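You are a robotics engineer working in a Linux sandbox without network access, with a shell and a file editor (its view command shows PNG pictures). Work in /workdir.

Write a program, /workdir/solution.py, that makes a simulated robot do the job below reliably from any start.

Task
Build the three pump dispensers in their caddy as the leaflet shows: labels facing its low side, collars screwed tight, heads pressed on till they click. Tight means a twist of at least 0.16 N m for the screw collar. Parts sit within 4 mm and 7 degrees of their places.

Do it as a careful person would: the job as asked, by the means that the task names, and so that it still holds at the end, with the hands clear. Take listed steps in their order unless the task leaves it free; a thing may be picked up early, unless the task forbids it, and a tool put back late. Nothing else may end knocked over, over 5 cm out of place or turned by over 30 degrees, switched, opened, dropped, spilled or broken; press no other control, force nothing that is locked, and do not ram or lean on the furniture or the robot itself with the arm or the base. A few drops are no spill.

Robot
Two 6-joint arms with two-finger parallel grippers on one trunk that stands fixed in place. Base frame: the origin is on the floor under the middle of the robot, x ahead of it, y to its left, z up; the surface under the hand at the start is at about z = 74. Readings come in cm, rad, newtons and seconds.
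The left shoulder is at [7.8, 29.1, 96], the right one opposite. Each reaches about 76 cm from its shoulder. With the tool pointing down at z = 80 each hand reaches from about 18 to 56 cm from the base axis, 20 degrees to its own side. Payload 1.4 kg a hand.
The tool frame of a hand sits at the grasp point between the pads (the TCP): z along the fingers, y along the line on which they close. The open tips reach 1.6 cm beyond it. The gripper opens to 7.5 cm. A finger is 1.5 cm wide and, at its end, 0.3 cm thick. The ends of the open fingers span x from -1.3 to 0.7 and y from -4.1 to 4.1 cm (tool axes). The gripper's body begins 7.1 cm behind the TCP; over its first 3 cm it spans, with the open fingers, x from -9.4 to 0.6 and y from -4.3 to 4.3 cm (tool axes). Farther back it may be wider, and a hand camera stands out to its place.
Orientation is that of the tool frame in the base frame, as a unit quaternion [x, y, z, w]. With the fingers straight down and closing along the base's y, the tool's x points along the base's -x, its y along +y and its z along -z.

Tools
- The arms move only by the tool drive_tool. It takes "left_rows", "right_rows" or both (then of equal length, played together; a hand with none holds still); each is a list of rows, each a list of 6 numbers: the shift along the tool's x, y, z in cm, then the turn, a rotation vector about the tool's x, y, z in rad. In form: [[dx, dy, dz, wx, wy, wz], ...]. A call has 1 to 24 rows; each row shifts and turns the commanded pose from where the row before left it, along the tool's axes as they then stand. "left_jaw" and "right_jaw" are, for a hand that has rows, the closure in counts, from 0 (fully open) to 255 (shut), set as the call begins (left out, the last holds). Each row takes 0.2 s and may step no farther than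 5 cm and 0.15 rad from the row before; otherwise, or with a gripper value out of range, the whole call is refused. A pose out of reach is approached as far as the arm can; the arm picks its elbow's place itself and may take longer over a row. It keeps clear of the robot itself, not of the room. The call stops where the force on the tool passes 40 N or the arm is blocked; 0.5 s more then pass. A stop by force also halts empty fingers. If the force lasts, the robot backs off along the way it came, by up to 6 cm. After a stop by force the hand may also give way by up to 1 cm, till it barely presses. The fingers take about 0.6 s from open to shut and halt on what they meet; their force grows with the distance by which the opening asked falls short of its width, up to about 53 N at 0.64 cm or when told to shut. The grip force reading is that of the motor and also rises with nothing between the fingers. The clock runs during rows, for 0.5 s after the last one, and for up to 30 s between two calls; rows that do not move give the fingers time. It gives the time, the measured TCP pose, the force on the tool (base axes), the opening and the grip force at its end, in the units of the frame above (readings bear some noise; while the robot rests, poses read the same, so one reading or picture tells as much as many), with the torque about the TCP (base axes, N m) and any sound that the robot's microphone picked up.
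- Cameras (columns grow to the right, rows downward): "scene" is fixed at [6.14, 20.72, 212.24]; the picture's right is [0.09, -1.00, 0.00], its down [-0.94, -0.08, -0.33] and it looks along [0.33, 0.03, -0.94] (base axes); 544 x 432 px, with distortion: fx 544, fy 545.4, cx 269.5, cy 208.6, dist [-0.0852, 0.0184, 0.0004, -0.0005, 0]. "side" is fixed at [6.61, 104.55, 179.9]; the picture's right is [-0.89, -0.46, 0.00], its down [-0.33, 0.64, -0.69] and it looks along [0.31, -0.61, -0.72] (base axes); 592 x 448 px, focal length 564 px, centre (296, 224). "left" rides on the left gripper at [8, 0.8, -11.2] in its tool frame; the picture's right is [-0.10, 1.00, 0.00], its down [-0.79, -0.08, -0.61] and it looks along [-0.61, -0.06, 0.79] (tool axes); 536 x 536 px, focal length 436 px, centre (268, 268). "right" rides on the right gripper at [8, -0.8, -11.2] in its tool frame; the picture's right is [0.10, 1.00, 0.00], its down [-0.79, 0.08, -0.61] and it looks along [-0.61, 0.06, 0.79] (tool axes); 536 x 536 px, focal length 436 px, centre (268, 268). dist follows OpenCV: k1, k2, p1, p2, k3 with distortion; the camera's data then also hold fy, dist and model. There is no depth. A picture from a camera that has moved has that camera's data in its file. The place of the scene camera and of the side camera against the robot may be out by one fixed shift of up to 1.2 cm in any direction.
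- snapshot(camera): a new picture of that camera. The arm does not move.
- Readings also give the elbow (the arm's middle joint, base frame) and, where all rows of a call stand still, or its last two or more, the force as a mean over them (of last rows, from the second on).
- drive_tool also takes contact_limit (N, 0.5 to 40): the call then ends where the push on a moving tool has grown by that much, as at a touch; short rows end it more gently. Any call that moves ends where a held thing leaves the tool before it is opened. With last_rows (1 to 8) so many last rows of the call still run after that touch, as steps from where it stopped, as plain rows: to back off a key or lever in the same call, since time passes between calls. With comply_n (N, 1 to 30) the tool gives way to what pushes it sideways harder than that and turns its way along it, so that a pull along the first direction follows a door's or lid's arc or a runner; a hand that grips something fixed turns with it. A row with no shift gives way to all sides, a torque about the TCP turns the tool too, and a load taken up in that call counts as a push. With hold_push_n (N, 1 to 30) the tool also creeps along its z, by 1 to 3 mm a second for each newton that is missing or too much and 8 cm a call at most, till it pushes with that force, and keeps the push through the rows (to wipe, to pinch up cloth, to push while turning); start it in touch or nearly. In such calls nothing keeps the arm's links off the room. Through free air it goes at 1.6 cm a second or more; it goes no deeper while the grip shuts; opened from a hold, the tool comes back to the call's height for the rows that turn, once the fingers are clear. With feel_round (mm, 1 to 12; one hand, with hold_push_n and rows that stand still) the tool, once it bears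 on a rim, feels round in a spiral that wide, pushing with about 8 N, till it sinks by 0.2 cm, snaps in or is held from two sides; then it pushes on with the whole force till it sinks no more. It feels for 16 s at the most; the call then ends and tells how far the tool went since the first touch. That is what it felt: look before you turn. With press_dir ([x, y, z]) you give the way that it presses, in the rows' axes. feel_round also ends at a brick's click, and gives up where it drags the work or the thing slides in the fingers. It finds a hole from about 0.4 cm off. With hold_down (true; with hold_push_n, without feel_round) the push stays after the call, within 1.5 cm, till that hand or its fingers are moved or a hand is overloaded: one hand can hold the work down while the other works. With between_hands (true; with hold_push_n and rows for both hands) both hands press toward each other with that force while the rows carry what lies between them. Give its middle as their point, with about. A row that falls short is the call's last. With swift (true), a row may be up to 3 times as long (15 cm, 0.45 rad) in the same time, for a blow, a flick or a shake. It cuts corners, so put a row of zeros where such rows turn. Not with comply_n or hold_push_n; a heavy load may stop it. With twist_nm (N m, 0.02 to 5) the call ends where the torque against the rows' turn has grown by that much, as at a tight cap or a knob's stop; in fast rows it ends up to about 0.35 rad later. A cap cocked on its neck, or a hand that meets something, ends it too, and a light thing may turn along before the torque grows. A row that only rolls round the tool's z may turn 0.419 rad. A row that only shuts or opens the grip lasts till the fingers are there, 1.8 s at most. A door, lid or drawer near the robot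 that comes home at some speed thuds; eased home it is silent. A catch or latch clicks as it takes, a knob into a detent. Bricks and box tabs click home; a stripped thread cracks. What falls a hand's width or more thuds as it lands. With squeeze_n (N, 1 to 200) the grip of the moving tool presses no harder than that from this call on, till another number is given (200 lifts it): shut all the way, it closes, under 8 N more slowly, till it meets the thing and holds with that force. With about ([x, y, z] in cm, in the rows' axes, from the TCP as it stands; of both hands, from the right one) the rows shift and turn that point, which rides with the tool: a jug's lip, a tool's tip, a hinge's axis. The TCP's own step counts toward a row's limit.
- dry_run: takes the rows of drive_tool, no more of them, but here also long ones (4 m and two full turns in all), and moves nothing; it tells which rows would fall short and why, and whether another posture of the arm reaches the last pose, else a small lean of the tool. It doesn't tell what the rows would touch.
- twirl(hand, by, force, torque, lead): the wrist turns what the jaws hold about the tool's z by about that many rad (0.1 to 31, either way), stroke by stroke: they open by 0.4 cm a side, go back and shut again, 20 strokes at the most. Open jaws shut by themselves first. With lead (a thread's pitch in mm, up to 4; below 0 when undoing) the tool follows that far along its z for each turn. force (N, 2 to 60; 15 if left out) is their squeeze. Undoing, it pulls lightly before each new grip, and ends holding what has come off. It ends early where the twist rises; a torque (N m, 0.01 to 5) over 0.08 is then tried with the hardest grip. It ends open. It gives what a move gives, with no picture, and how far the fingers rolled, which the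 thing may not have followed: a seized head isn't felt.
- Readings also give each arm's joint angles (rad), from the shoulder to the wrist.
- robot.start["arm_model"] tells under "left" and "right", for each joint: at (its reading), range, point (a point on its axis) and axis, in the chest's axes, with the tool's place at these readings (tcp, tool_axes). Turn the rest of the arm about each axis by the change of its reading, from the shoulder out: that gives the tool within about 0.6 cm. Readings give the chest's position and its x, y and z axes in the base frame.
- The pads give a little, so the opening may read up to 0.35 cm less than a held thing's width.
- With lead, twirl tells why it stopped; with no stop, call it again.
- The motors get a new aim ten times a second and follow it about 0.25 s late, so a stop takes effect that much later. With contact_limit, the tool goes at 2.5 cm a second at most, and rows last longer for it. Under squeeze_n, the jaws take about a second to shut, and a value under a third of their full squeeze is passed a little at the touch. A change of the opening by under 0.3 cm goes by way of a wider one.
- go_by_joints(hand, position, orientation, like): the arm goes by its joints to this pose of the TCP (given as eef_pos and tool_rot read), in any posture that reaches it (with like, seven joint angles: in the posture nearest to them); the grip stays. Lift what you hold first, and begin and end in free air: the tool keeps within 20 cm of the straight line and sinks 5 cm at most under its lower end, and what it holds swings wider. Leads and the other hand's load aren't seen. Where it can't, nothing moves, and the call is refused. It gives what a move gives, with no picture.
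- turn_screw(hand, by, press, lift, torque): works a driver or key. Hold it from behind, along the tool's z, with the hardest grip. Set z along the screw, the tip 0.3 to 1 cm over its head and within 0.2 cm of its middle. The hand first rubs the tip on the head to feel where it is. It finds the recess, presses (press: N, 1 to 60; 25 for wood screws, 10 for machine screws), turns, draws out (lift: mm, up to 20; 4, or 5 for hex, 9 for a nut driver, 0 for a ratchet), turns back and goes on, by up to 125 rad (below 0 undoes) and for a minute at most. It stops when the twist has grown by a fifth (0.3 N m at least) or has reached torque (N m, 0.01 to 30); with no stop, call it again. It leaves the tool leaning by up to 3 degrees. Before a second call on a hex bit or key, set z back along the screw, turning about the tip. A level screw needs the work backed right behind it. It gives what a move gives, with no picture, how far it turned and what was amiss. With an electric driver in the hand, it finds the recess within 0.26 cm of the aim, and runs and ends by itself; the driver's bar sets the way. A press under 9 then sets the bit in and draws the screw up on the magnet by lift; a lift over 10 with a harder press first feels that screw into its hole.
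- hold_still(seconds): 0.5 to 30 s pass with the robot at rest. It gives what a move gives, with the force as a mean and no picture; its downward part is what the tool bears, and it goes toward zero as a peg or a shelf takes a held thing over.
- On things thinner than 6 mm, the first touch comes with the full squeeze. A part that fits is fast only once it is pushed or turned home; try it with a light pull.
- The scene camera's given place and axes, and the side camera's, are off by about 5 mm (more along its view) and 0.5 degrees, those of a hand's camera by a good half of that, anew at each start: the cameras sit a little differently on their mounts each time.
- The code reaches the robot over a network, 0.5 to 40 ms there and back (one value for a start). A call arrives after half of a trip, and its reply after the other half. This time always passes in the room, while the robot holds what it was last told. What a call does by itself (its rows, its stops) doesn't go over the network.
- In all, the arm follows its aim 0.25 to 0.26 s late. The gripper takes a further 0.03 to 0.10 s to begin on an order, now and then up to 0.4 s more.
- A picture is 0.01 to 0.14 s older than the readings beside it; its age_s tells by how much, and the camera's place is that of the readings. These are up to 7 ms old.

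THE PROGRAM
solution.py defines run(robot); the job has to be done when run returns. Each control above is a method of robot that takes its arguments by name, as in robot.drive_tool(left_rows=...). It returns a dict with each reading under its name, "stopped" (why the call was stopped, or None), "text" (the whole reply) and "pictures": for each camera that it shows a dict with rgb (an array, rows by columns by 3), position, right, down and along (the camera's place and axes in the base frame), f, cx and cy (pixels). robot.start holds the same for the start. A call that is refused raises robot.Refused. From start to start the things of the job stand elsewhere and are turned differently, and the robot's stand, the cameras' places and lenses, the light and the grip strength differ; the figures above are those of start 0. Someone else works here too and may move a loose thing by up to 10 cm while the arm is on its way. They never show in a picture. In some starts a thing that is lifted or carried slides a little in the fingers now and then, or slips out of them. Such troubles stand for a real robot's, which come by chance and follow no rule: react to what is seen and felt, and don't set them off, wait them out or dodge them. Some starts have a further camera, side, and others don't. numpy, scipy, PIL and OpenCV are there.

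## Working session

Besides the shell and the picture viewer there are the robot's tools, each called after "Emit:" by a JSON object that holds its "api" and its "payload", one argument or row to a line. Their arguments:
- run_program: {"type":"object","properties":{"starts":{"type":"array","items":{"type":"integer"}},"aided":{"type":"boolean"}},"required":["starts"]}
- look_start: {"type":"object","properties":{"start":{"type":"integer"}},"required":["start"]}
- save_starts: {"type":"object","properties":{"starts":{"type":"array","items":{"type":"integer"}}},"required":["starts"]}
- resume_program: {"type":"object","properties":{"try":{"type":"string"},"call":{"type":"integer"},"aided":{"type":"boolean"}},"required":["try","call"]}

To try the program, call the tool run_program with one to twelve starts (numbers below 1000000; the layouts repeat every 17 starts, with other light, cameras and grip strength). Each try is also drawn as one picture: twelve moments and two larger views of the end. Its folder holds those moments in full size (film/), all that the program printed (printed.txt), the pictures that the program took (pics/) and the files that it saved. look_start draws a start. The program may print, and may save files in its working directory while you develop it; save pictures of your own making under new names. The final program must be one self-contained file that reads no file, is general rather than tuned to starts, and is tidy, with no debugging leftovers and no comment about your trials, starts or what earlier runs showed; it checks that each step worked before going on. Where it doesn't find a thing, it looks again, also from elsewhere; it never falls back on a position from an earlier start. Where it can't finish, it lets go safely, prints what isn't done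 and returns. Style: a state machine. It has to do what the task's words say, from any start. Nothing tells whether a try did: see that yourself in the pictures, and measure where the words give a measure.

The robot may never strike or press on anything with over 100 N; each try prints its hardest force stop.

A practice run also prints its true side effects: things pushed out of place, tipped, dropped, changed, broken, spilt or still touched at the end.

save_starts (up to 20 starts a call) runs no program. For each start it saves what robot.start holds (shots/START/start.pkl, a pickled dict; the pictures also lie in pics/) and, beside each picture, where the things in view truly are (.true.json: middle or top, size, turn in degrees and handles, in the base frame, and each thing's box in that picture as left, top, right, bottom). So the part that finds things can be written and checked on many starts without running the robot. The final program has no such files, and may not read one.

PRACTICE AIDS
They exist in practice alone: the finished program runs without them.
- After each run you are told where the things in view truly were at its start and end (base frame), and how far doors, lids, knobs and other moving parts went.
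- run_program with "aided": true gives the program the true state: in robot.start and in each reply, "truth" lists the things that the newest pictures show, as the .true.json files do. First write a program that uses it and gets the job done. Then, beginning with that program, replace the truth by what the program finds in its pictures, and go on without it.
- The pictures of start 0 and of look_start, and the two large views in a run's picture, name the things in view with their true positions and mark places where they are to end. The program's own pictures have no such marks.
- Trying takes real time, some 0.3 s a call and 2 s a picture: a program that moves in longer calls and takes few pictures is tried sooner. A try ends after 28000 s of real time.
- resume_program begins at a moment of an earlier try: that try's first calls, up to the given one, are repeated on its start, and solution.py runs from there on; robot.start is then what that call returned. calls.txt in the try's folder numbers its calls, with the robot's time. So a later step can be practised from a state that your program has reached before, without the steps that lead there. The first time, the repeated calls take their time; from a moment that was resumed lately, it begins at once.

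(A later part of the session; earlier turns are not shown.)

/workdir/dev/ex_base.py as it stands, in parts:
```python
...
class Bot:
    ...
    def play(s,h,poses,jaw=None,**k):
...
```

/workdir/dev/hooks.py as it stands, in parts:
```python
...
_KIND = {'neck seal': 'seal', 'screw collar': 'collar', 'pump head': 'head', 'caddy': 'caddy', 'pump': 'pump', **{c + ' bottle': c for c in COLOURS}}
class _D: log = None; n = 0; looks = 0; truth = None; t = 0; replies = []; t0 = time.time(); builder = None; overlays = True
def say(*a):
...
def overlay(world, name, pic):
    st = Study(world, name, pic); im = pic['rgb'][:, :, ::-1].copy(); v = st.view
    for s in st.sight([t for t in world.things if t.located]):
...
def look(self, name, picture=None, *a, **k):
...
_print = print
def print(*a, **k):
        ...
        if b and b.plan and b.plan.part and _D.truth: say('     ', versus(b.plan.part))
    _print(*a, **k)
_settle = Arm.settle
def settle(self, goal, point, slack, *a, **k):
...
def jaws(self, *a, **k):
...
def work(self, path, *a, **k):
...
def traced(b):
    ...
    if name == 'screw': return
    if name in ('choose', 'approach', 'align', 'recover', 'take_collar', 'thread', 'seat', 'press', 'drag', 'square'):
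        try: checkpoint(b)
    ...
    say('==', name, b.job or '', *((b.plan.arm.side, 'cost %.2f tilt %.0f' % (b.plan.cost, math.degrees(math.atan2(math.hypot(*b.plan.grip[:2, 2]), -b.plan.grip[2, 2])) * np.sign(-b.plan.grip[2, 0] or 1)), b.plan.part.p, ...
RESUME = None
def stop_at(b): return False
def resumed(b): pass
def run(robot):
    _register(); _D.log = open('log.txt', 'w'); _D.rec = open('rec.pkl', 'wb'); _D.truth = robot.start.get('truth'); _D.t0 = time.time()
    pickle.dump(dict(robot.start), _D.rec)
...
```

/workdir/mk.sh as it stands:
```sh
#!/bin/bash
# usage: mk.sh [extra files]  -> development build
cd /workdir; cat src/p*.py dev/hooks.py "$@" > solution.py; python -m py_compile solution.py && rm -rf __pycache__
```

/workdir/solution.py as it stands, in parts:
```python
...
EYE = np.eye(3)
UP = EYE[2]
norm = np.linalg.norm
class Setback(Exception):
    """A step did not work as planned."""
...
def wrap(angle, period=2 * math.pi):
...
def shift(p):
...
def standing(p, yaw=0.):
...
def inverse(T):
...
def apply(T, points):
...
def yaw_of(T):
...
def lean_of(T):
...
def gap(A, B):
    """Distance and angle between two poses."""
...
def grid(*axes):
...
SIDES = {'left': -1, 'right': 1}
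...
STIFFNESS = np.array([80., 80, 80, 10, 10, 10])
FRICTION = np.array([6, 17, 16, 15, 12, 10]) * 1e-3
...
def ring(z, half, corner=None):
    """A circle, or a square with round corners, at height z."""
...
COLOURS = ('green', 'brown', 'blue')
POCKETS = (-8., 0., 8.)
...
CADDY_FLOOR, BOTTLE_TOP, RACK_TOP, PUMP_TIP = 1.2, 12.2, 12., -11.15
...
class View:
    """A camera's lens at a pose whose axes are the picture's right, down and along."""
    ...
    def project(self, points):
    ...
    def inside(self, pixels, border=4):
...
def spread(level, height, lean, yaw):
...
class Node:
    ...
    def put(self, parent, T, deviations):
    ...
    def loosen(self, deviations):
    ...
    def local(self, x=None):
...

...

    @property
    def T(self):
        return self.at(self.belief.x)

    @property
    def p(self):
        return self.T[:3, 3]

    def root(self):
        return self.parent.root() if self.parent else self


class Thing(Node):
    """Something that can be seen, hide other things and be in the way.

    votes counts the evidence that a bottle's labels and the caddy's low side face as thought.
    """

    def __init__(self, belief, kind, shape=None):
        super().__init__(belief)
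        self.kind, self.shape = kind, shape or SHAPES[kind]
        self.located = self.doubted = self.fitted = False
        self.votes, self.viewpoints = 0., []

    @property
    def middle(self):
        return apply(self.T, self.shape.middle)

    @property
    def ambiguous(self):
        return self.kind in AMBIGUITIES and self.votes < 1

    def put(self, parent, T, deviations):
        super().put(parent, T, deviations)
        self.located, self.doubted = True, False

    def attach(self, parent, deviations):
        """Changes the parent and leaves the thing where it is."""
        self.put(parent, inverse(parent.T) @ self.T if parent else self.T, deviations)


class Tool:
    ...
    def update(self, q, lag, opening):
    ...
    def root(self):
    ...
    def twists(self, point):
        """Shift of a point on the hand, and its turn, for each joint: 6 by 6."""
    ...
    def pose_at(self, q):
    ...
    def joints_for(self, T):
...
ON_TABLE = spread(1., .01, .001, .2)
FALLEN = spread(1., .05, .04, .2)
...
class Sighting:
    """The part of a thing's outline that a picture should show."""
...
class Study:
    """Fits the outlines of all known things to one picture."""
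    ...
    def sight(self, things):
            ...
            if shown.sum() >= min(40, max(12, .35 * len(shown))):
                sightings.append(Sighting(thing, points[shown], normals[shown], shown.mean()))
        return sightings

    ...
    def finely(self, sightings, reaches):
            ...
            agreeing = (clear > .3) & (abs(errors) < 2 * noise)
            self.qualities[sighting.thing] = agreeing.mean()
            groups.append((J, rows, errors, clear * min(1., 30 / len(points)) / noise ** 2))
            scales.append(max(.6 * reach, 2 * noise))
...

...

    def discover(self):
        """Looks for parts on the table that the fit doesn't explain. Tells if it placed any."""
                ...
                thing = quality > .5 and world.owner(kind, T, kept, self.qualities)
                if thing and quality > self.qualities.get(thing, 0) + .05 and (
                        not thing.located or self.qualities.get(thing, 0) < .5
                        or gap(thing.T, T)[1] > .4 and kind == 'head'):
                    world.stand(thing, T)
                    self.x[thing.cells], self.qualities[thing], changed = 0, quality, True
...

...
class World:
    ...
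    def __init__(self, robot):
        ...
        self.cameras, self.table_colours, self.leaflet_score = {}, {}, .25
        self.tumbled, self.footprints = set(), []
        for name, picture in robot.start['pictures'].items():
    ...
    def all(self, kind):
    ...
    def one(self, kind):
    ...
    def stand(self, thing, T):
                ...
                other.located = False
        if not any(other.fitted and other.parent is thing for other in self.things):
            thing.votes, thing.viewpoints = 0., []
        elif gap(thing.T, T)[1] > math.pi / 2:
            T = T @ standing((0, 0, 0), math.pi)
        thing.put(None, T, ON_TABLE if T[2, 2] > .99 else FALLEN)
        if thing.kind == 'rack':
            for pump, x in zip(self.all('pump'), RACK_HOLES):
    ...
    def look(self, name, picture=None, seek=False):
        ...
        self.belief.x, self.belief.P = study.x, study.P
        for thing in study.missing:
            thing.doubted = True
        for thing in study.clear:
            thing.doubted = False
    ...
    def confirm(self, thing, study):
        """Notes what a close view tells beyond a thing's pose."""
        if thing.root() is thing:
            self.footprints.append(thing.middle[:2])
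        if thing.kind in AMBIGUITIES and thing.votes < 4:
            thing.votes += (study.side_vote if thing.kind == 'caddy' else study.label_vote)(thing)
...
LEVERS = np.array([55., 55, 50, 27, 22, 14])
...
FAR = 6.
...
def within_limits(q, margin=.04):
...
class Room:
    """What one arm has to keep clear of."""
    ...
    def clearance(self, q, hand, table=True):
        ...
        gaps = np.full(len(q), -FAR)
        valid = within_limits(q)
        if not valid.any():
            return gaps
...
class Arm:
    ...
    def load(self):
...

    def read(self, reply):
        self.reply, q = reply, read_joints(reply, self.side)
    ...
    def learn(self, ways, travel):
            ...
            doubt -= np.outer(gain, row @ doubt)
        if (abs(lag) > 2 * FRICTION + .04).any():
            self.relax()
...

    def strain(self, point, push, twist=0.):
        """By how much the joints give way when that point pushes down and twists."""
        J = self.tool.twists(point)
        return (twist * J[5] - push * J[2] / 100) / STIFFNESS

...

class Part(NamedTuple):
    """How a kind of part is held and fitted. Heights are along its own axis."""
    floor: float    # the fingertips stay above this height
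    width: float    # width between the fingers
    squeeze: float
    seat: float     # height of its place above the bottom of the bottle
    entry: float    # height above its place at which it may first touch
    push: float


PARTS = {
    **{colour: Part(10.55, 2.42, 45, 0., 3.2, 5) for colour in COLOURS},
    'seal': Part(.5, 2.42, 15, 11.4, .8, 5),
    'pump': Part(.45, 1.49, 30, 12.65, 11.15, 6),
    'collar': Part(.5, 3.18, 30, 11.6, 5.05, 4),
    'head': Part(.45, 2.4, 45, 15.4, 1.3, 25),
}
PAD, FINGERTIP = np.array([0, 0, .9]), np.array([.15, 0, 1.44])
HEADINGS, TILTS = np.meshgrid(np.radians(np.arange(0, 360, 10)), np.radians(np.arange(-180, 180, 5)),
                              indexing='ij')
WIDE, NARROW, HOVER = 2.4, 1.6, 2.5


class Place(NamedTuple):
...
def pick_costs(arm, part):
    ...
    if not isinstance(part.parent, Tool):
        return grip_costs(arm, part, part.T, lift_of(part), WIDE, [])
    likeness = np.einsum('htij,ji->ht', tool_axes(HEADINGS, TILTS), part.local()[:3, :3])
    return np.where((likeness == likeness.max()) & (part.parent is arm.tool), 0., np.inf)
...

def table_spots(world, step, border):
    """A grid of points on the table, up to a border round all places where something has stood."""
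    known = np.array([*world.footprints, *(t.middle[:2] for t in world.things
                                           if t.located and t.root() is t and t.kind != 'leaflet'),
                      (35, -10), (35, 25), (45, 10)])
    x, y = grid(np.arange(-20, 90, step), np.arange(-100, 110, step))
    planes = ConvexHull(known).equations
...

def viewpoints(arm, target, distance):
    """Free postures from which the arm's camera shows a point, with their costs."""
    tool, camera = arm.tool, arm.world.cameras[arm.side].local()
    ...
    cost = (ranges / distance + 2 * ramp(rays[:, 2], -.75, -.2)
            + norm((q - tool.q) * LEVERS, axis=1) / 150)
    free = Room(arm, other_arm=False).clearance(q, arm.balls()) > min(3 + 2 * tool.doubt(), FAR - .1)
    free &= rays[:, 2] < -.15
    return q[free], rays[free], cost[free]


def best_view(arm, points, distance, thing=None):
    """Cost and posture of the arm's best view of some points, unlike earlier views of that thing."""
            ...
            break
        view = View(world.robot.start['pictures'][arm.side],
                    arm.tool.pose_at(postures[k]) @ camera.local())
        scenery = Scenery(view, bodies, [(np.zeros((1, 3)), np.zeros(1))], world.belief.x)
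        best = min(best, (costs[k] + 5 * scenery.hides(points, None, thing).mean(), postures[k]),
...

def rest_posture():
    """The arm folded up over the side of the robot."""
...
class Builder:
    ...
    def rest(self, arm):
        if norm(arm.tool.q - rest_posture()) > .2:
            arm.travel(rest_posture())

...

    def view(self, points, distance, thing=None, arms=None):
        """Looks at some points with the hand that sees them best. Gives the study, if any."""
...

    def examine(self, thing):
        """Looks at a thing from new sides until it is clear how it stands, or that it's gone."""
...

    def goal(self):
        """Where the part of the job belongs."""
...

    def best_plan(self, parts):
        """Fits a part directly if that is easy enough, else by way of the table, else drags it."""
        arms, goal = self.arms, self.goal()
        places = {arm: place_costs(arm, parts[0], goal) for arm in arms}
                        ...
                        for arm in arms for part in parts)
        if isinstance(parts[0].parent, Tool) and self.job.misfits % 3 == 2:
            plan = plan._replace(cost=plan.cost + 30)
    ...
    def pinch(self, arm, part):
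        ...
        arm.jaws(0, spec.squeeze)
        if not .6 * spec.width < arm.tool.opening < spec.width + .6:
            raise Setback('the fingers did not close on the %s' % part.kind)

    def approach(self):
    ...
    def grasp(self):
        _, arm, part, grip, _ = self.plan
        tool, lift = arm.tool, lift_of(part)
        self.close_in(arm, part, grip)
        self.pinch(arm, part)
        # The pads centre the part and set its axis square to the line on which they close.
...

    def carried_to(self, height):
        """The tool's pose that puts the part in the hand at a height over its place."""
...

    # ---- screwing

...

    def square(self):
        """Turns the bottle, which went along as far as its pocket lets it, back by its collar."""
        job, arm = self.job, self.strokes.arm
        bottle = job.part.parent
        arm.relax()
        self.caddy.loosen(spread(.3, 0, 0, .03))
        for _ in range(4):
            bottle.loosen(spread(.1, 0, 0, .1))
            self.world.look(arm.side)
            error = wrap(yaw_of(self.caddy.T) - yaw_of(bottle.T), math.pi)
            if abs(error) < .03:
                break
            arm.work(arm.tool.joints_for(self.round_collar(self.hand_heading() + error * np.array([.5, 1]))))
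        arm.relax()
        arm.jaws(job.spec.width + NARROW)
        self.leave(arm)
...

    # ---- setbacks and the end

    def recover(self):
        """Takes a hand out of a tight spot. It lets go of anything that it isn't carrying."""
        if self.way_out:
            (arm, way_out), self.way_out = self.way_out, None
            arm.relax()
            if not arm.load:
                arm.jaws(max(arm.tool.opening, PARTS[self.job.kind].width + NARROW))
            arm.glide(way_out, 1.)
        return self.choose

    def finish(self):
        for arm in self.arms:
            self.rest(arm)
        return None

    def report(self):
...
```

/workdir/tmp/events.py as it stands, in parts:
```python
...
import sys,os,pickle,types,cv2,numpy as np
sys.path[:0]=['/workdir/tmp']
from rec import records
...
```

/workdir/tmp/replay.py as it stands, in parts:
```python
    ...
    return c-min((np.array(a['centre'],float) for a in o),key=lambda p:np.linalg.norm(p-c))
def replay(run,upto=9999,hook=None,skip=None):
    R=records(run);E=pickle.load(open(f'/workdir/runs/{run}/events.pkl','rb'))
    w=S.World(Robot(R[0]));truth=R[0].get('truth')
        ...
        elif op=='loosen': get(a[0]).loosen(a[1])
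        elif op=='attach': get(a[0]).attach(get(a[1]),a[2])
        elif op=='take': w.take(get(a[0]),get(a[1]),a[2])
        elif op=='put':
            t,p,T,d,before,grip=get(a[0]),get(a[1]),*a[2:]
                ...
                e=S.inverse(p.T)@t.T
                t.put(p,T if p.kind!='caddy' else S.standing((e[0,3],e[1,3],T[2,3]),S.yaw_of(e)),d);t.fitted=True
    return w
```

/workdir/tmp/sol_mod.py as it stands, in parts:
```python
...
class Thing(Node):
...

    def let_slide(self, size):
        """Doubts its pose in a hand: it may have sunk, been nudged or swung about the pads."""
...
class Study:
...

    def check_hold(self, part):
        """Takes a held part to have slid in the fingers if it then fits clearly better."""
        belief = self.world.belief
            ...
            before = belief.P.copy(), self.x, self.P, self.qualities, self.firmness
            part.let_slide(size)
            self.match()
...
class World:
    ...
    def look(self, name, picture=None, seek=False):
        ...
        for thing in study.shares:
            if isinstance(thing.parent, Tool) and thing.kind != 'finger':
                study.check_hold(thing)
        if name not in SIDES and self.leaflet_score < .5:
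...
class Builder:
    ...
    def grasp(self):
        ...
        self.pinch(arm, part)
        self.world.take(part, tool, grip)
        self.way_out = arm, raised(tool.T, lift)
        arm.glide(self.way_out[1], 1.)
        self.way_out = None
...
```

```bash
cd /workdir/tmp; export OMP_NUM_THREADS=1 OPENBLAS_NUM_THREADS=1; python - <<'EOF'
import sys; sys.path[:0]=['/workdir/tmp']
from ed import *
# ---- belief
rep('''    votes counts the evidence that a bottle's labels and the caddy's low side face as thought.
''','''    It is confirmed once a hand's camera has seen it, and doubted while it isn't where it should
    be. votes counts the evidence that a bottle's labels or the caddy's low side face as thought.
''')
rep('''        self.located = self.doubted = self.fitted = False
        self.votes, self.viewpoints = 0., []''','''        self.located = self.confirmed = self.doubted = self.fitted = False
        self.votes, self.viewpoints, self.failures = 0., [], 0''')
between('    def let_slide(self, size):','    def attach(','''    def unsettle(self, size):
        """Doubts its pose: it may be cocked in its place, or have sunk or swung in the fingers."""
        if not isinstance(self.parent, Tool):
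            return self.loosen(size * spread(.1, .2, .07 / self.shape.radius ** .5, .03))
        down, lever = self.parent.T[2, :3] * (1, 0, 1), self.local()[:3, 3] - PAD
        ways = [(*.25 * down, 0, 0, 0), (*.07 * np.cross(EYE[1], down), 0, 0, 0)]
        ways += [(*np.cross(spin, lever), *spin) for spin in (.025 * EYE[0], .06 * EYE[1])]
        self.belief.P[self.cells, self.cells] += size ** 2 * np.transpose(ways) @ np.array(ways)

''')
# ---- world
rep('''    def check_hold(self, part):
        """Takes a held part to have slid in the fingers if it then fits clearly better."""''','''    def reconsider(self, part):
        """Takes a part to have slid in the fingers, or in its place, if it then fits better."""''')
rep("part.let_slide(size)","part.unsettle(size)")
rep('''            if isinstance(thing.parent, Tool) and thing.kind != 'finger':
                study.check_hold(thing)''','''            if thing.kind != 'finger' and (isinstance(thing.parent, Tool) or thing is self.let_go):
                study.reconsider(thing)''')
rep("self.tumbled, self.footprints = set(), []","self.tumbled, self.footprints, self.let_go = set(), [], None")
rep('''                sightings.append(Sighting(thing, points[shown], normals[shown], shown.mean()))''',
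'''                share = max(shown.mean(), shown.sum() / 100 * (thing.kind == 'pump'))
                sightings.append(Sighting(thing, points[shown], normals[shown], share))''')
rep('''            self.qualities[sighting.thing] = agreeing.mean()
''','''            chance = .2 * (sighting.thing.shape.colour == 'white')
            self.qualities[sighting.thing] = (agreeing.mean() - chance) / (1 - chance)
''')
rep('''                if thing and quality > self.qualities.get(thing, 0) + .05 and (
                        not thing.located or self.qualities.get(thing, 0) < .5
                        or gap(thing.T, T)[1] > .4 and kind == 'head'):
''','''                if thing and self.overrules(thing, T, quality):
''')
rep('''    def discover(self):''','''    def overrules(self, thing, T, quality):
        """Whether a pose that was found anew replaces the one that a thing had."""
        if not thing.located:
            return True
        before = self.qualities.get(thing, 0)
        if thing.confirmed and not self.camera.parent:
            return norm(thing.middle - apply(T, thing.shape.middle)) > 2 and before < .5
        return quality > before + .05 and (
            before < .5 or thing.kind == 'head' and gap(thing.T, T)[1] > .4)

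    def discover(self):''')
rep('''        if not any(other.fitted and other.parent is thing for other in self.things):
            thing.votes, thing.viewpoints = 0., []
        elif gap(thing.T, T)[1] > math.pi / 2:
            T = T @ standing((0, 0, 0), math.pi)
        thing.put(None, T, ON_TABLE if T[2, 2] > .99 else FALLEN)
''','''        if not any(other.located and other.parent is thing for other in self.things):
            thing.votes = 0.
        elif gap(thing.T, T)[1] > math.pi / 2:
            T = T @ standing((0, 0, 0), math.pi)
        thing.put(None, T, ON_TABLE if T[2, 2] > .99 else FALLEN)
        thing.confirmed, thing.viewpoints = False, thing.viewpoints[-2:]
''')
rep('''        for thing in study.missing:
            thing.doubted = True
''','''        for thing in study.missing:
            thing.doubted |= name in SIDES or thing.root() is thing
''')
rep('''        if thing.root() is thing:
            self.footprints.append(thing.middle[:2])
''','''        if thing.root() is thing and not thing.confirmed and thing.kind != 'leaflet':
            self.footprints += list(apply(thing.T, thing.shape.points[::5])[:, :2])
        thing.confirmed = True
''')
# ---- motion
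rep("        valid = within_limits(q)\n        if not valid.any():","        valid = within_limits(q, -.02)\n        if not valid.any():")
rep('''        if (abs(lag) > 2 * FRICTION + .04).any():''','''        if (abs(lag) > 2 * FRICTION + .04).any() and norm(self.force) > 12:''')
rep('''    def strain(self, point, push, twist=0.):
        """By how much the joints give way when that point pushes down and twists."""
        J = self.tool.twists(point)
        return (twist * J[5] - push * J[2] / 100) / STIFFNESS''','''    def sinking(self, point):
        """The move of the shoulder alone that lowers a point on the hand by 1 cm.

        The other joints stay stuck meanwhile, so the hand keeps its line.
        """
        return -np.eye(6)[1] / self.tool.twists(point)[2, 1]

    def strain(self, point, push):
        """By how much the joints give way when that point pushes down."""
        return -push * self.tool.twists(point)[2] / 100 / STIFFNESS
''')
# ---- plans
between('class Part(NamedTuple):','HEADINGS, TILTS','''class Part(NamedTuple):
    """How a kind of part is held and fitted. Heights are along its own axis."""
    floor: float    # the fingertips stay above this height
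    width: float    # width between the fingers
    squeeze: float
    seat: float     # height of its place above the bottom of the bottle
    entry: float    # height above its place at which it may first touch
    snug: float     # height above its place from which it has hardly any play
    push: float


PARTS = {
    **{colour: Part(10.55, 2.42, 45, 0., 3.2, 0., 0) for colour in COLOURS},
    'seal': Part(.68, 2.42, 40, 11.4, .8, .8, 0),
    'pump': Part(.45, 1.49, 45, 12.65, 11.2, 3.2, 3),
    'collar': Part(.5, 3.18, 35, 11.6, 5.05, 1.25, 3),
    'head': Part(.45, 2.4, 45, 15.4, 1.3, 1.3, 30),
}
''')
rep('''        return grip_costs(arm, part, part.T, lift_of(part), WIDE, [])
''','''        misgiving = part.failures * arm.random.uniform(1, 3, HEADINGS.shape)
        return grip_costs(arm, part, part.T, lift_of(part), WIDE, []) + misgiving
''')
between('def table_spots(','    x, y = grid(np.arange(-20','''def table_spots(world, step, border):
    """A grid of points on the table, up to a border round all places where something has stood."""
    known = np.array(world.footprints + [(35, -10), (35, 40), (45, 10)] * (border > 0))
''')
between('def rest_posture():',None,'')
rep("WIDE, NARROW, HOVER = 2.4, 1.6, 2.5\n","WIDE, NARROW, HOVER = 2.4, 1.6, 2.5\nREST = np.array([-2.1, -.05, 1.4, 1.3, 1.57, 0])\n")
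rep('''def viewpoints(arm, target, distance):
    """Free postures from which the arm's camera shows a point, with their costs."""''','''def viewpoints(arm, target, distance, near):
    """Free postures from which the arm's camera shows a point, with their costs."""''')
rep('''            + norm((q - tool.q) * LEVERS, axis=1) / 150)''','''            + norm((q - tool.q if near is None else 4 * (q - near)) * LEVERS, axis=1) / 150)''')
rep("    free &= rays[:, 2] < -.15\n","    free &= (rays[:, 2] < -.15) & within_limits(q, .12)\n")
rep("def best_view(arm, points, distance, thing=None):","def best_view(arm, points, distance, thing=None, near=None):")
rep("viewpoints(arm, target, distance)\n","viewpoints(arm, target, distance, near)\n    costs = costs + 2 * bool(arm.load)\n")
rep('''        view = View(world.robot.start['pictures'][arm.side],
                    arm.tool.pose_at(postures[k]) @ camera.local())
        scenery''','''        view = arm.view_from(postures[k])
        scenery''')
rep('''    def read(self, reply):''','''    def view_from(self, q):
        picture, camera = self.world.robot.start['pictures'][self.side], self.world.cameras[self.side]
        return View(picture, self.tool.pose_at(q) @ camera.local())

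    def read(self, reply):''')
# ---- task
rep('''        if norm(arm.tool.q - rest_posture()) > .2:
            arm.travel(rest_posture())''','''        if norm(arm.tool.q - REST) > .2:
            arm.travel(REST)''')
between("    def view(self, points","    def examine(",'''    def view(self, points, distance, thing=None):
        """Looks at some points with the hand that sees them best. Gives the study, if any."""
        (_, q), arm = min(((best_view(arm, points, distance, thing), arm) for arm in self.arms),
                          key=lambda offer: offer[0][0])
        if q is None:
            return None
        if thing:
            thing.viewpoints.append(arm.view_from(q).p)
        if Room(arm).clearance(q[None], arm.balls())[0] < FAR - .1:
            self.rest(arm.other)
        try:
            arm.travel(q)
        except Setback:
            self.rest(arm.other)
            arm.travel(q)
        return self.world.look(arm.side, seek=not all(t.located for t in self.world.things))

''')
between("    def goal(self):","    def best_plan(",'''    def goal(self, kind):
        """Where a part of this kind belongs in the pocket of the job."""
        pocket, spec = self.job.pocket, PARTS[kind]
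        if kind in COLOURS:
            return Place(self.caddy, shift((POCKETS[pocket], 0, CADDY_FLOOR)), spec.entry)
        bottle = self.world.one(COLOURS[pocket])
        yaw = yaw_of(self.caddy.T) - yaw_of(bottle.T)
        return Place(bottle, standing(spec.seat * UP, yaw), spec.entry)

    def misplacement(self, part):
        """A part's pose in the frame of its place, in the nearest turn that looks alike."""
        error = inverse(self.goal(part.kind).T) @ part.T
        period = {'head': 2 * math.pi}.get(part.kind, math.pi if part.kind in COLOURS else 1e-6)
        return error @ standing((0, 0, 0), wrap(yaw_of(error), period) - yaw_of(error))

    def sits(self, part):
        error = self.misplacement(part)
        return (not part.doubted and not isinstance(part.parent, Tool) and norm(error[:2, 3]) < .33
                and abs(error[2, 3]) < .35 and lean_of(error) < .1 and abs(yaw_of(error)) < .085)

    def choose(self):
        held = next((arm.load for arm in self.arms if arm.load), None)
        if held and held.fitted and self.job.attempts < PATIENCE + 3:
            self.job.attempts += 1
            return self.align
        self.job = job = self.pending()
        if held and not (job and job.kind == held.kind):
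            return self.put_aside
        if not job:
            return self.finish
        job.attempts += 1
        if job.part:
            return self.take_collar
        if not held:
            self.overview()
        parts = [held] if held else self.loose_parts()
        if not self.caddy.located or not parts:
            return self.search
        unclear = [t for t in (self.caddy, *parts) if t is not held and (t.ambiguous or t.doubted)]
        if unclear:
            self.examine(unclear[0])
            return self.choose
        for part in parts:
            if job.kind != 'head' and self.sits(part):
                return self.accept(part)
        self.plan = self.best_plan(parts)
        if not self.plan.arm:
            raise Setback('no hand can take it')
        return self.align if held else self.approach

''')
rep("arms, goal = self.arms, self.goal()","arms, goal = self.arms, self.goal(self.job.kind)")
rep("self.job.misfits % 3 == 2","self.job.misfits % 6 == 5")
rep('''        if not .6 * spec.width < arm.tool.opening < spec.width + .6:
''','''        if not .6 * spec.width < arm.tool.opening < spec.width + .6:
            part.doubted = True
''')
rep('''        tool, lift = arm.tool, lift_of(part)
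''','''        tool, lift = arm.tool, lift_of(part)
        part.failures += 1
''')
rep('''        self.world.take(part, tool, grip)
''','''        self.world.take(part, tool, grip)
        part.failures -= 1
''')
between("    def carried_to(","    # ---- screwing",'''    @property
    def spec(self):
        return PARTS[self.plan.part.kind]

    @property
    def foot(self):
        """The lowest point of the part's axis, in the frame of the hand that holds it."""
        return apply(self.plan.part.local(), self.plan.part.shape.bottom * UP)

    def carried_to(self, height):
        """The tool's pose that puts the part in the hand at a height over its place."""
        return raised(self.plan.place.T, height) @ inverse(self.plan.part.local())

    def offset(self):
        """How far the foot of the part is beside its place, and how far above it."""
        part, place = self.plan.part, self.plan.place
        error = apply(part.T, part.shape.bottom * UP) - apply(place.T, part.shape.bottom * UP)
        return norm(error[:2]), error[2]

    def guess(self, play):
        """A shift to another side after each misfit, in case the sight is out by about the play."""
        angle = 2.4 * self.job.misfits
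        return shift(play * (self.job.misfits > 1) * np.array([math.cos(angle), math.sin(angle), 0]))

    def line_up(self, goal, leeway, tries):
        """Brings the foot of the part to a goal, and the part upright."""
        slack = spread(.055, .15, .02, .025 if self.plan.part.shape.period else .3)
        return self.plan.arm.settle(goal, self.foot, leeway * slack, tries)

    def lower(self, height, push=0.):
        """Lowers the part to a height over its place, and pushes if it is held up."""
        arm = self.plan.arm
        path = arm.line(self.carried_to(height), .4)
        strain = arm.strain(self.plan.part.p, push)
        arm.work([*path, *(path[-1] + share * strain for share in (.3, .6, 1) if push)])

    def misfit(self, reason):
        self.job.misfits += 1
        return Setback(reason)

    def place_has_moved(self):
        _, arm, _, _, place = self.plan
        self.caddy.loosen(spread(.08, 0, 0, .004))
        if place.anchor is not self.caddy:
            place.anchor.loosen(spread(.05, 0, 0, .02))
        self.caddy.doubted = self.has_moved(arm, place.anchor)
        return self.caddy.doubted

    def align(self):
        """Carries the part over its place. It looks at that first if it can't from above it."""
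        _, arm, _, _, place = self.plan
        self.rest(arm.other)
        hover = arm.tool.joints_for(self.carried_to(place.entry + HOVER))
        if not place.anchor:
            arm.travel(hover)
            self.world.look(arm.side, seek=True)
            return self.set_down
        if place.anchor is not self.caddy:
            shoulder = apply(place.anchor.T, ring(9.5, 2.5)[::5])
            view = arm.view_from(hover)
            if not view.inside(view.project(shoulder)).all():
                _, posture = best_view(arm, shoulder, 18, near=hover)
                arm.travel(hover if posture is None else posture)
                if self.place_has_moved():
                    return self.choose
        arm.travel(arm.tool.joints_for(self.carried_to(place.entry + HOVER)))
        if self.place_has_moved():
            return self.choose
        self.way_out = arm, self.carried_to(place.entry + HOVER)
        arm.glide(self.carried_to(place.entry + .8), .8)
        self.world.look(arm.side)
        return self.thread if place.entry > self.spec.snug else self.enter

    def thread(self):
        """Leads the part down the stretch where it has play."""
        arm, (*_, entry, snug, _) = self.plan.arm, self.spec
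        self.line_up(self.guess(.3) @ self.carried_to(entry + .5), 2, 5)
        for height in sorted({max(entry - 2.2, snug + .8), snug + .8}, reverse=True):
            self.lower(height)
            self.world.look(arm.side)
            beside, above = self.offset()
            if beside > .9 or above > height + .9:
                raise self.misfit('it missed its way in')
        return self.enter

    def enter(self):
        """Lines the part up closely, just over where its play ends, and sinks it in gently."""
        arm, snug = self.plan.arm, self.spec.snug
        tool = arm.tool
        for tries in (4, 7):
            q = tool.joints_for(self.guess(.09) @ self.carried_to(snug))
            self.line_up(tool.pose_at(q - .35 * arm.sinking(apply(tool.T, self.foot))), 1, tries)
            if tries == 4:
                self.world.look(arm.side)
        for _ in range(2):
            rest = self.offset()[1] - max(snug - .5, -.2)
            move = rest * arm.sinking(apply(tool.T, self.foot))
            arm.work([tool.q + share * move for share in (.3, .6, 1)])
            if self.offset()[1] < max(snug - .35, .2):
                break
        if self.plan.part.kind == 'head':
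            return self.press
        if self.offset()[1] > max(snug - .28, .35):
            raise self.misfit('it caught on the rim')
        return self.seat if self.spec.push else self.release

    def seat(self):
        self.lower(0, self.spec.push)
        if self.offset()[1] > .4:
            raise self.misfit('it did not go all the way in')
        return self.release

    def press(self):
        """Pushes a head onto its stem, harder and harder, until it clicks."""
        arm = self.plan.arm
        arm.sounds = ''
        for push in np.arange(5, self.spec.push + 1, 5):
            self.lower(np.clip(self.offset()[1], 0, .8), push)
            if 'snap' in arm.sounds or 'click' in arm.sounds:
                return self.release
            if push > 12 and self.offset()[1] > 1:
                break
        raise self.misfit('it did not click')

    def set_down(self):
        self.way_out = self.plan.arm, self.plan.arm.tool.T
        self.lower(0, 2)
        if self.offset()[1] < -.7:
            raise Setback('the table is not where it should be')
        return self.release

    def release(self):
        _, arm, part, _, place = self.plan
        arm.relax()
        if place.anchor:
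            part.attach(place.anchor, LET_GO)
            part.anchor[2, 3] = place.local[2, 3]
            self.world.let_go = part
        else:
            part.put(None, shift((part.p - place.T[:3, 3]) * (1, 1, 0)) @ place.T,
                     ON_TABLE * .3 if place.T[2, 2] > .99 else FALLEN)
            self.world.tumbled.update([part.kind] * bool(place.T[2, 2] < .99))
        part.doubted, part.viewpoints = True, []
        self.way_out = arm, withdrawn(arm.tool.T)
        arm.jaws(arm.tool.opening + NARROW)
        self.leave(arm)
        self.world.look(arm.side)
        return self.verify if place.anchor else self.choose

    def verify(self):
        """Checks by sight that the part sits in its place. A head that has clicked stays on."""
        part = self.plan.part
        if part.doubted:
            self.examine(part)
        if not self.sits(part) and part.kind != 'head':
            raise self.misfit('the %s does not sit in its place' % part.kind)
        return self.accept(part)

    def accept(self, part):
        job, place = self.job, self.goal(part.kind)
        beside = self.misplacement(part)[:3, 3] * (1, 1, 0) * (part.kind in COLOURS)
        yaw = yaw_of(inverse(place.T) @ part.T)
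        part.put(place.anchor, place.local @ standing(beside, yaw), SEATED)
        part.fitted, job.part, job.done = True, job.part or part, part.kind != 'collar'
        self.world.let_go, job.misfits = None, 0
        return self.choose

''')
between("    def square(self):","    # ---- setbacks",'''    def square(self):
        """The bottle went along as far as its pocket lets it: it is put back by its collar."""
        arm, bottle = self.strokes.arm, self.job.part.parent
        arm.relax()
        self.caddy.loosen(spread(.3, 0, 0, .03))
        bottle.loosen(spread(.15, 0, .01, .1))
        self.world.look(arm.side)
        place = self.goal(bottle.kind)
        turned = yaw_of(inverse(place.T) @ bottle.T) - yaw_of(self.misplacement(bottle))
        self.plan = Plan(0, arm, bottle, None, place._replace(local=place.local @ standing((0, 0, 0), turned)))
        bottle.attach(arm.tool, IN_HAND)
        self.way_out = arm, self.carried_to(place.entry + HOVER)
        return self.enter

''')
between("    def recover(self):","    def finish(",'''    def recover(self):
        """Takes a hand out of a tight spot. It lets go of anything that it isn't carrying."""
        if self.way_out:
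            (arm, way_out), self.way_out = self.way_out, None
            part, place = self.plan.part, self.plan.place
            if not part.located and place.anchor and norm((part.p - place.T[:3, 3])[:2]) < 1:
                part.put(place.anchor, place.local, LET_GO)
                part.doubted, self.world.let_go = True, part
            arm.relax()
            if not arm.load:
                arm.jaws(max(arm.tool.opening, PARTS[self.job.kind].width + NARROW))
            arm.glide(way_out, 1.)
        return self.choose

''')
EOF
python - <<'EOF'
s=open('/workdir/dev/hooks.py').read()
s=s.replace("    _print(*a, **k)\n","        _D.prints += 1\n        if not str(a[1]).startswith(('Not done', 'All three', 'Trace')): return\n        a = (str(a)[:150], 'setbacks', _D.prints - 1)\n    _print(*a, **k)\n")
s=s.replace("overlays = True","overlays = True; prints = 0; depth = 0; events = None")
s=s.replace("'thread', 'seat', 'press', 'drag', 'square')","'thread', 'enter', 'press', 'drag', 'square', 'verify')")
s=s.replace("RESUME = None\ndef stop_at(b): return False","""def _ident(t): return None if t is None else t.side if isinstance(t, Tool) else _D.builder.world.things.index(t)
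def _record(cls, name, make):
    f = getattr(cls, name)
    def g(self, *a, **k):
        if _D.depth == 0 and (_D.builder or name == 'update'):
            pickle.dump((_D.n, _D.builder.state.__name__ if _D.builder else 'init', name, *make(self, *a, **k)), _D.events); _D.events.flush()
        _D.depth += 1
        try: return f(self, *a, **k)
        finally: _D.depth -= 1
    setattr(cls, name, g)
_record(Tool, 'update', lambda s, q, lag, o: (s.side, q, lag, o))
_record(World, 'look', lambda s, name, picture=None, seek=False: (name, picture is not None, seek))
_record(World, 'lose', lambda s, t: (_ident(t),))
_record(World, 'take', lambda s, t, tool, grip: (_ident(t), tool.side, grip))
_record(Thing, 'loosen', lambda s, d: (_ident(s), d))
_record(Thing, 'attach', lambda s, p, d: (_ident(s), _ident(p), d))
_record(Thing, 'put', lambda s, p, T, d: (_ident(s), _ident(p), T, d, s.T, None))
RESUME = None
LIMIT = 14
def stop_at(b): return b.setbacks >= LIMIT or _D.n > 950""")
s=s.replace("_D.rec = open('rec.pkl', 'wb');","_D.rec = open('rec.pkl', 'wb'); _D.events = open('events.pkl', 'wb');")
s=s.replace("    st = Study(world, name, pic); im","    kept = dict(world.table_colours); st = Study(world, name, pic); world.table_colours = kept; im")
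open('/workdir/dev/hooks.py','w').write(s)
s=open('/workdir/tmp/replay.py').read()
s=s.replace("E=pickle.load(open(f'/workdir/runs/{run}/events.pkl','rb'))","E=events(run)")
s=s.replace("def replay(","""def events(run):
    f=open(f'/workdir/runs/{run}/events.pkl','rb');E=[]
    try:
        while 1: E.append(pickle.load(f))
    except (EOFError,pickle.UnpicklingError): return E[0] if isinstance(E[0],list) else E
def replay(""")
s=s.replace("elif op=='attach': get(a[0]).attach(get(a[1]),a[2])","""elif op=='attach':
            t=get(a[0]);t.attach(get(a[1]),a[2])
            if state=='release': t.anchor[2,3]=S.PARTS[t.kind].seat or S.CADDY_FLOOR;w.let_go=t""")
s=s.replace("t.fitted=True","t.fitted=True;w.let_go=None")
open('/workdir/tmp/replay.py','w').write(s)
EOF
cd /workdir; ./mk.sh; python -m pyflakes solution.py 2>&1 | head; grep -n "rest_posture\|self.goal()" solution.py; cat tmp/t_plan.py | head -40
```

```text
python3.13: No module named pyflakes
from lib import *
from geo import load,truth
def world_from_truth(s):
    st=load(s);b=S.Builder(types.SimpleNamespace(start=st));w=b.world
    for n in ('scene','side'):
        if n in st['pictures']: w.look(n,st['pictures'][n],seek=True)
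    for t in w.things:
        if t.kind not in('rack','leaflet','pump'):t.located=False
    pumps=[p for k,p,yaw in true_poses(truth(s)) if k=='pump']
    if len(pumps)==3:
        for t in w.all('pump'):t.located=False
        w.stand(w.one('rack'),S.standing((*np.mean(pumps,0)[:2],74),np.pi/2))
    for k,p,yaw in true_poses(truth(s)):
        if k=='pump':continue
        t=next((t for t in w.all(k) if not t.located),None)
        if t:t.put(None,S.standing((p[0],p[1],74),yaw),S.ON_TABLE*.1);w.footprints.append(p[:2])
    return b
def tilt(g): return math.degrees(math.atan2(-g[2,0],-g[2,2]))
if __name__=='__main__':
  for s in map(int,sys.argv[1:]):
    b=world_from_truth(s);w=b.world;o=[];t0=time.time()
    for job in b.jobs:
        b.job=job;txt=job.kind[:2]
        for _ in range(4):
            parts=b.loose_parts()
            if not parts:txt+=' none';break
            p=b.best_plan(parts)
            if not p.arm:txt+=' FAIL %s'%parts[0].p;break
            txt+=' %s%s%.1f/%.0f'%('' if p.place.anchor else 'drag' if p.place.entry==0 else 'relay',p.arm.side[0].upper(),p.cost,tilt(p.grip))
            p.part.put(p.place.anchor,p.place.local,S.ON_TABLE*.1)
            if p.place.anchor:
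                p.part.fitted=True
                if job.kind=='collar':
                    k=min((S.plan_strokes(a,p.part) for a in b.arms),key=lambda k:k.cost);txt+=' [%s %.0f %.1f]'%(k.arm.side[0],np.degrees(k.tilt),k.first-k.last)
                break
        o.append(txt)
    print(s,'%.0fs'%(time.time()-t0),' | '.join(o),flush=True)
```

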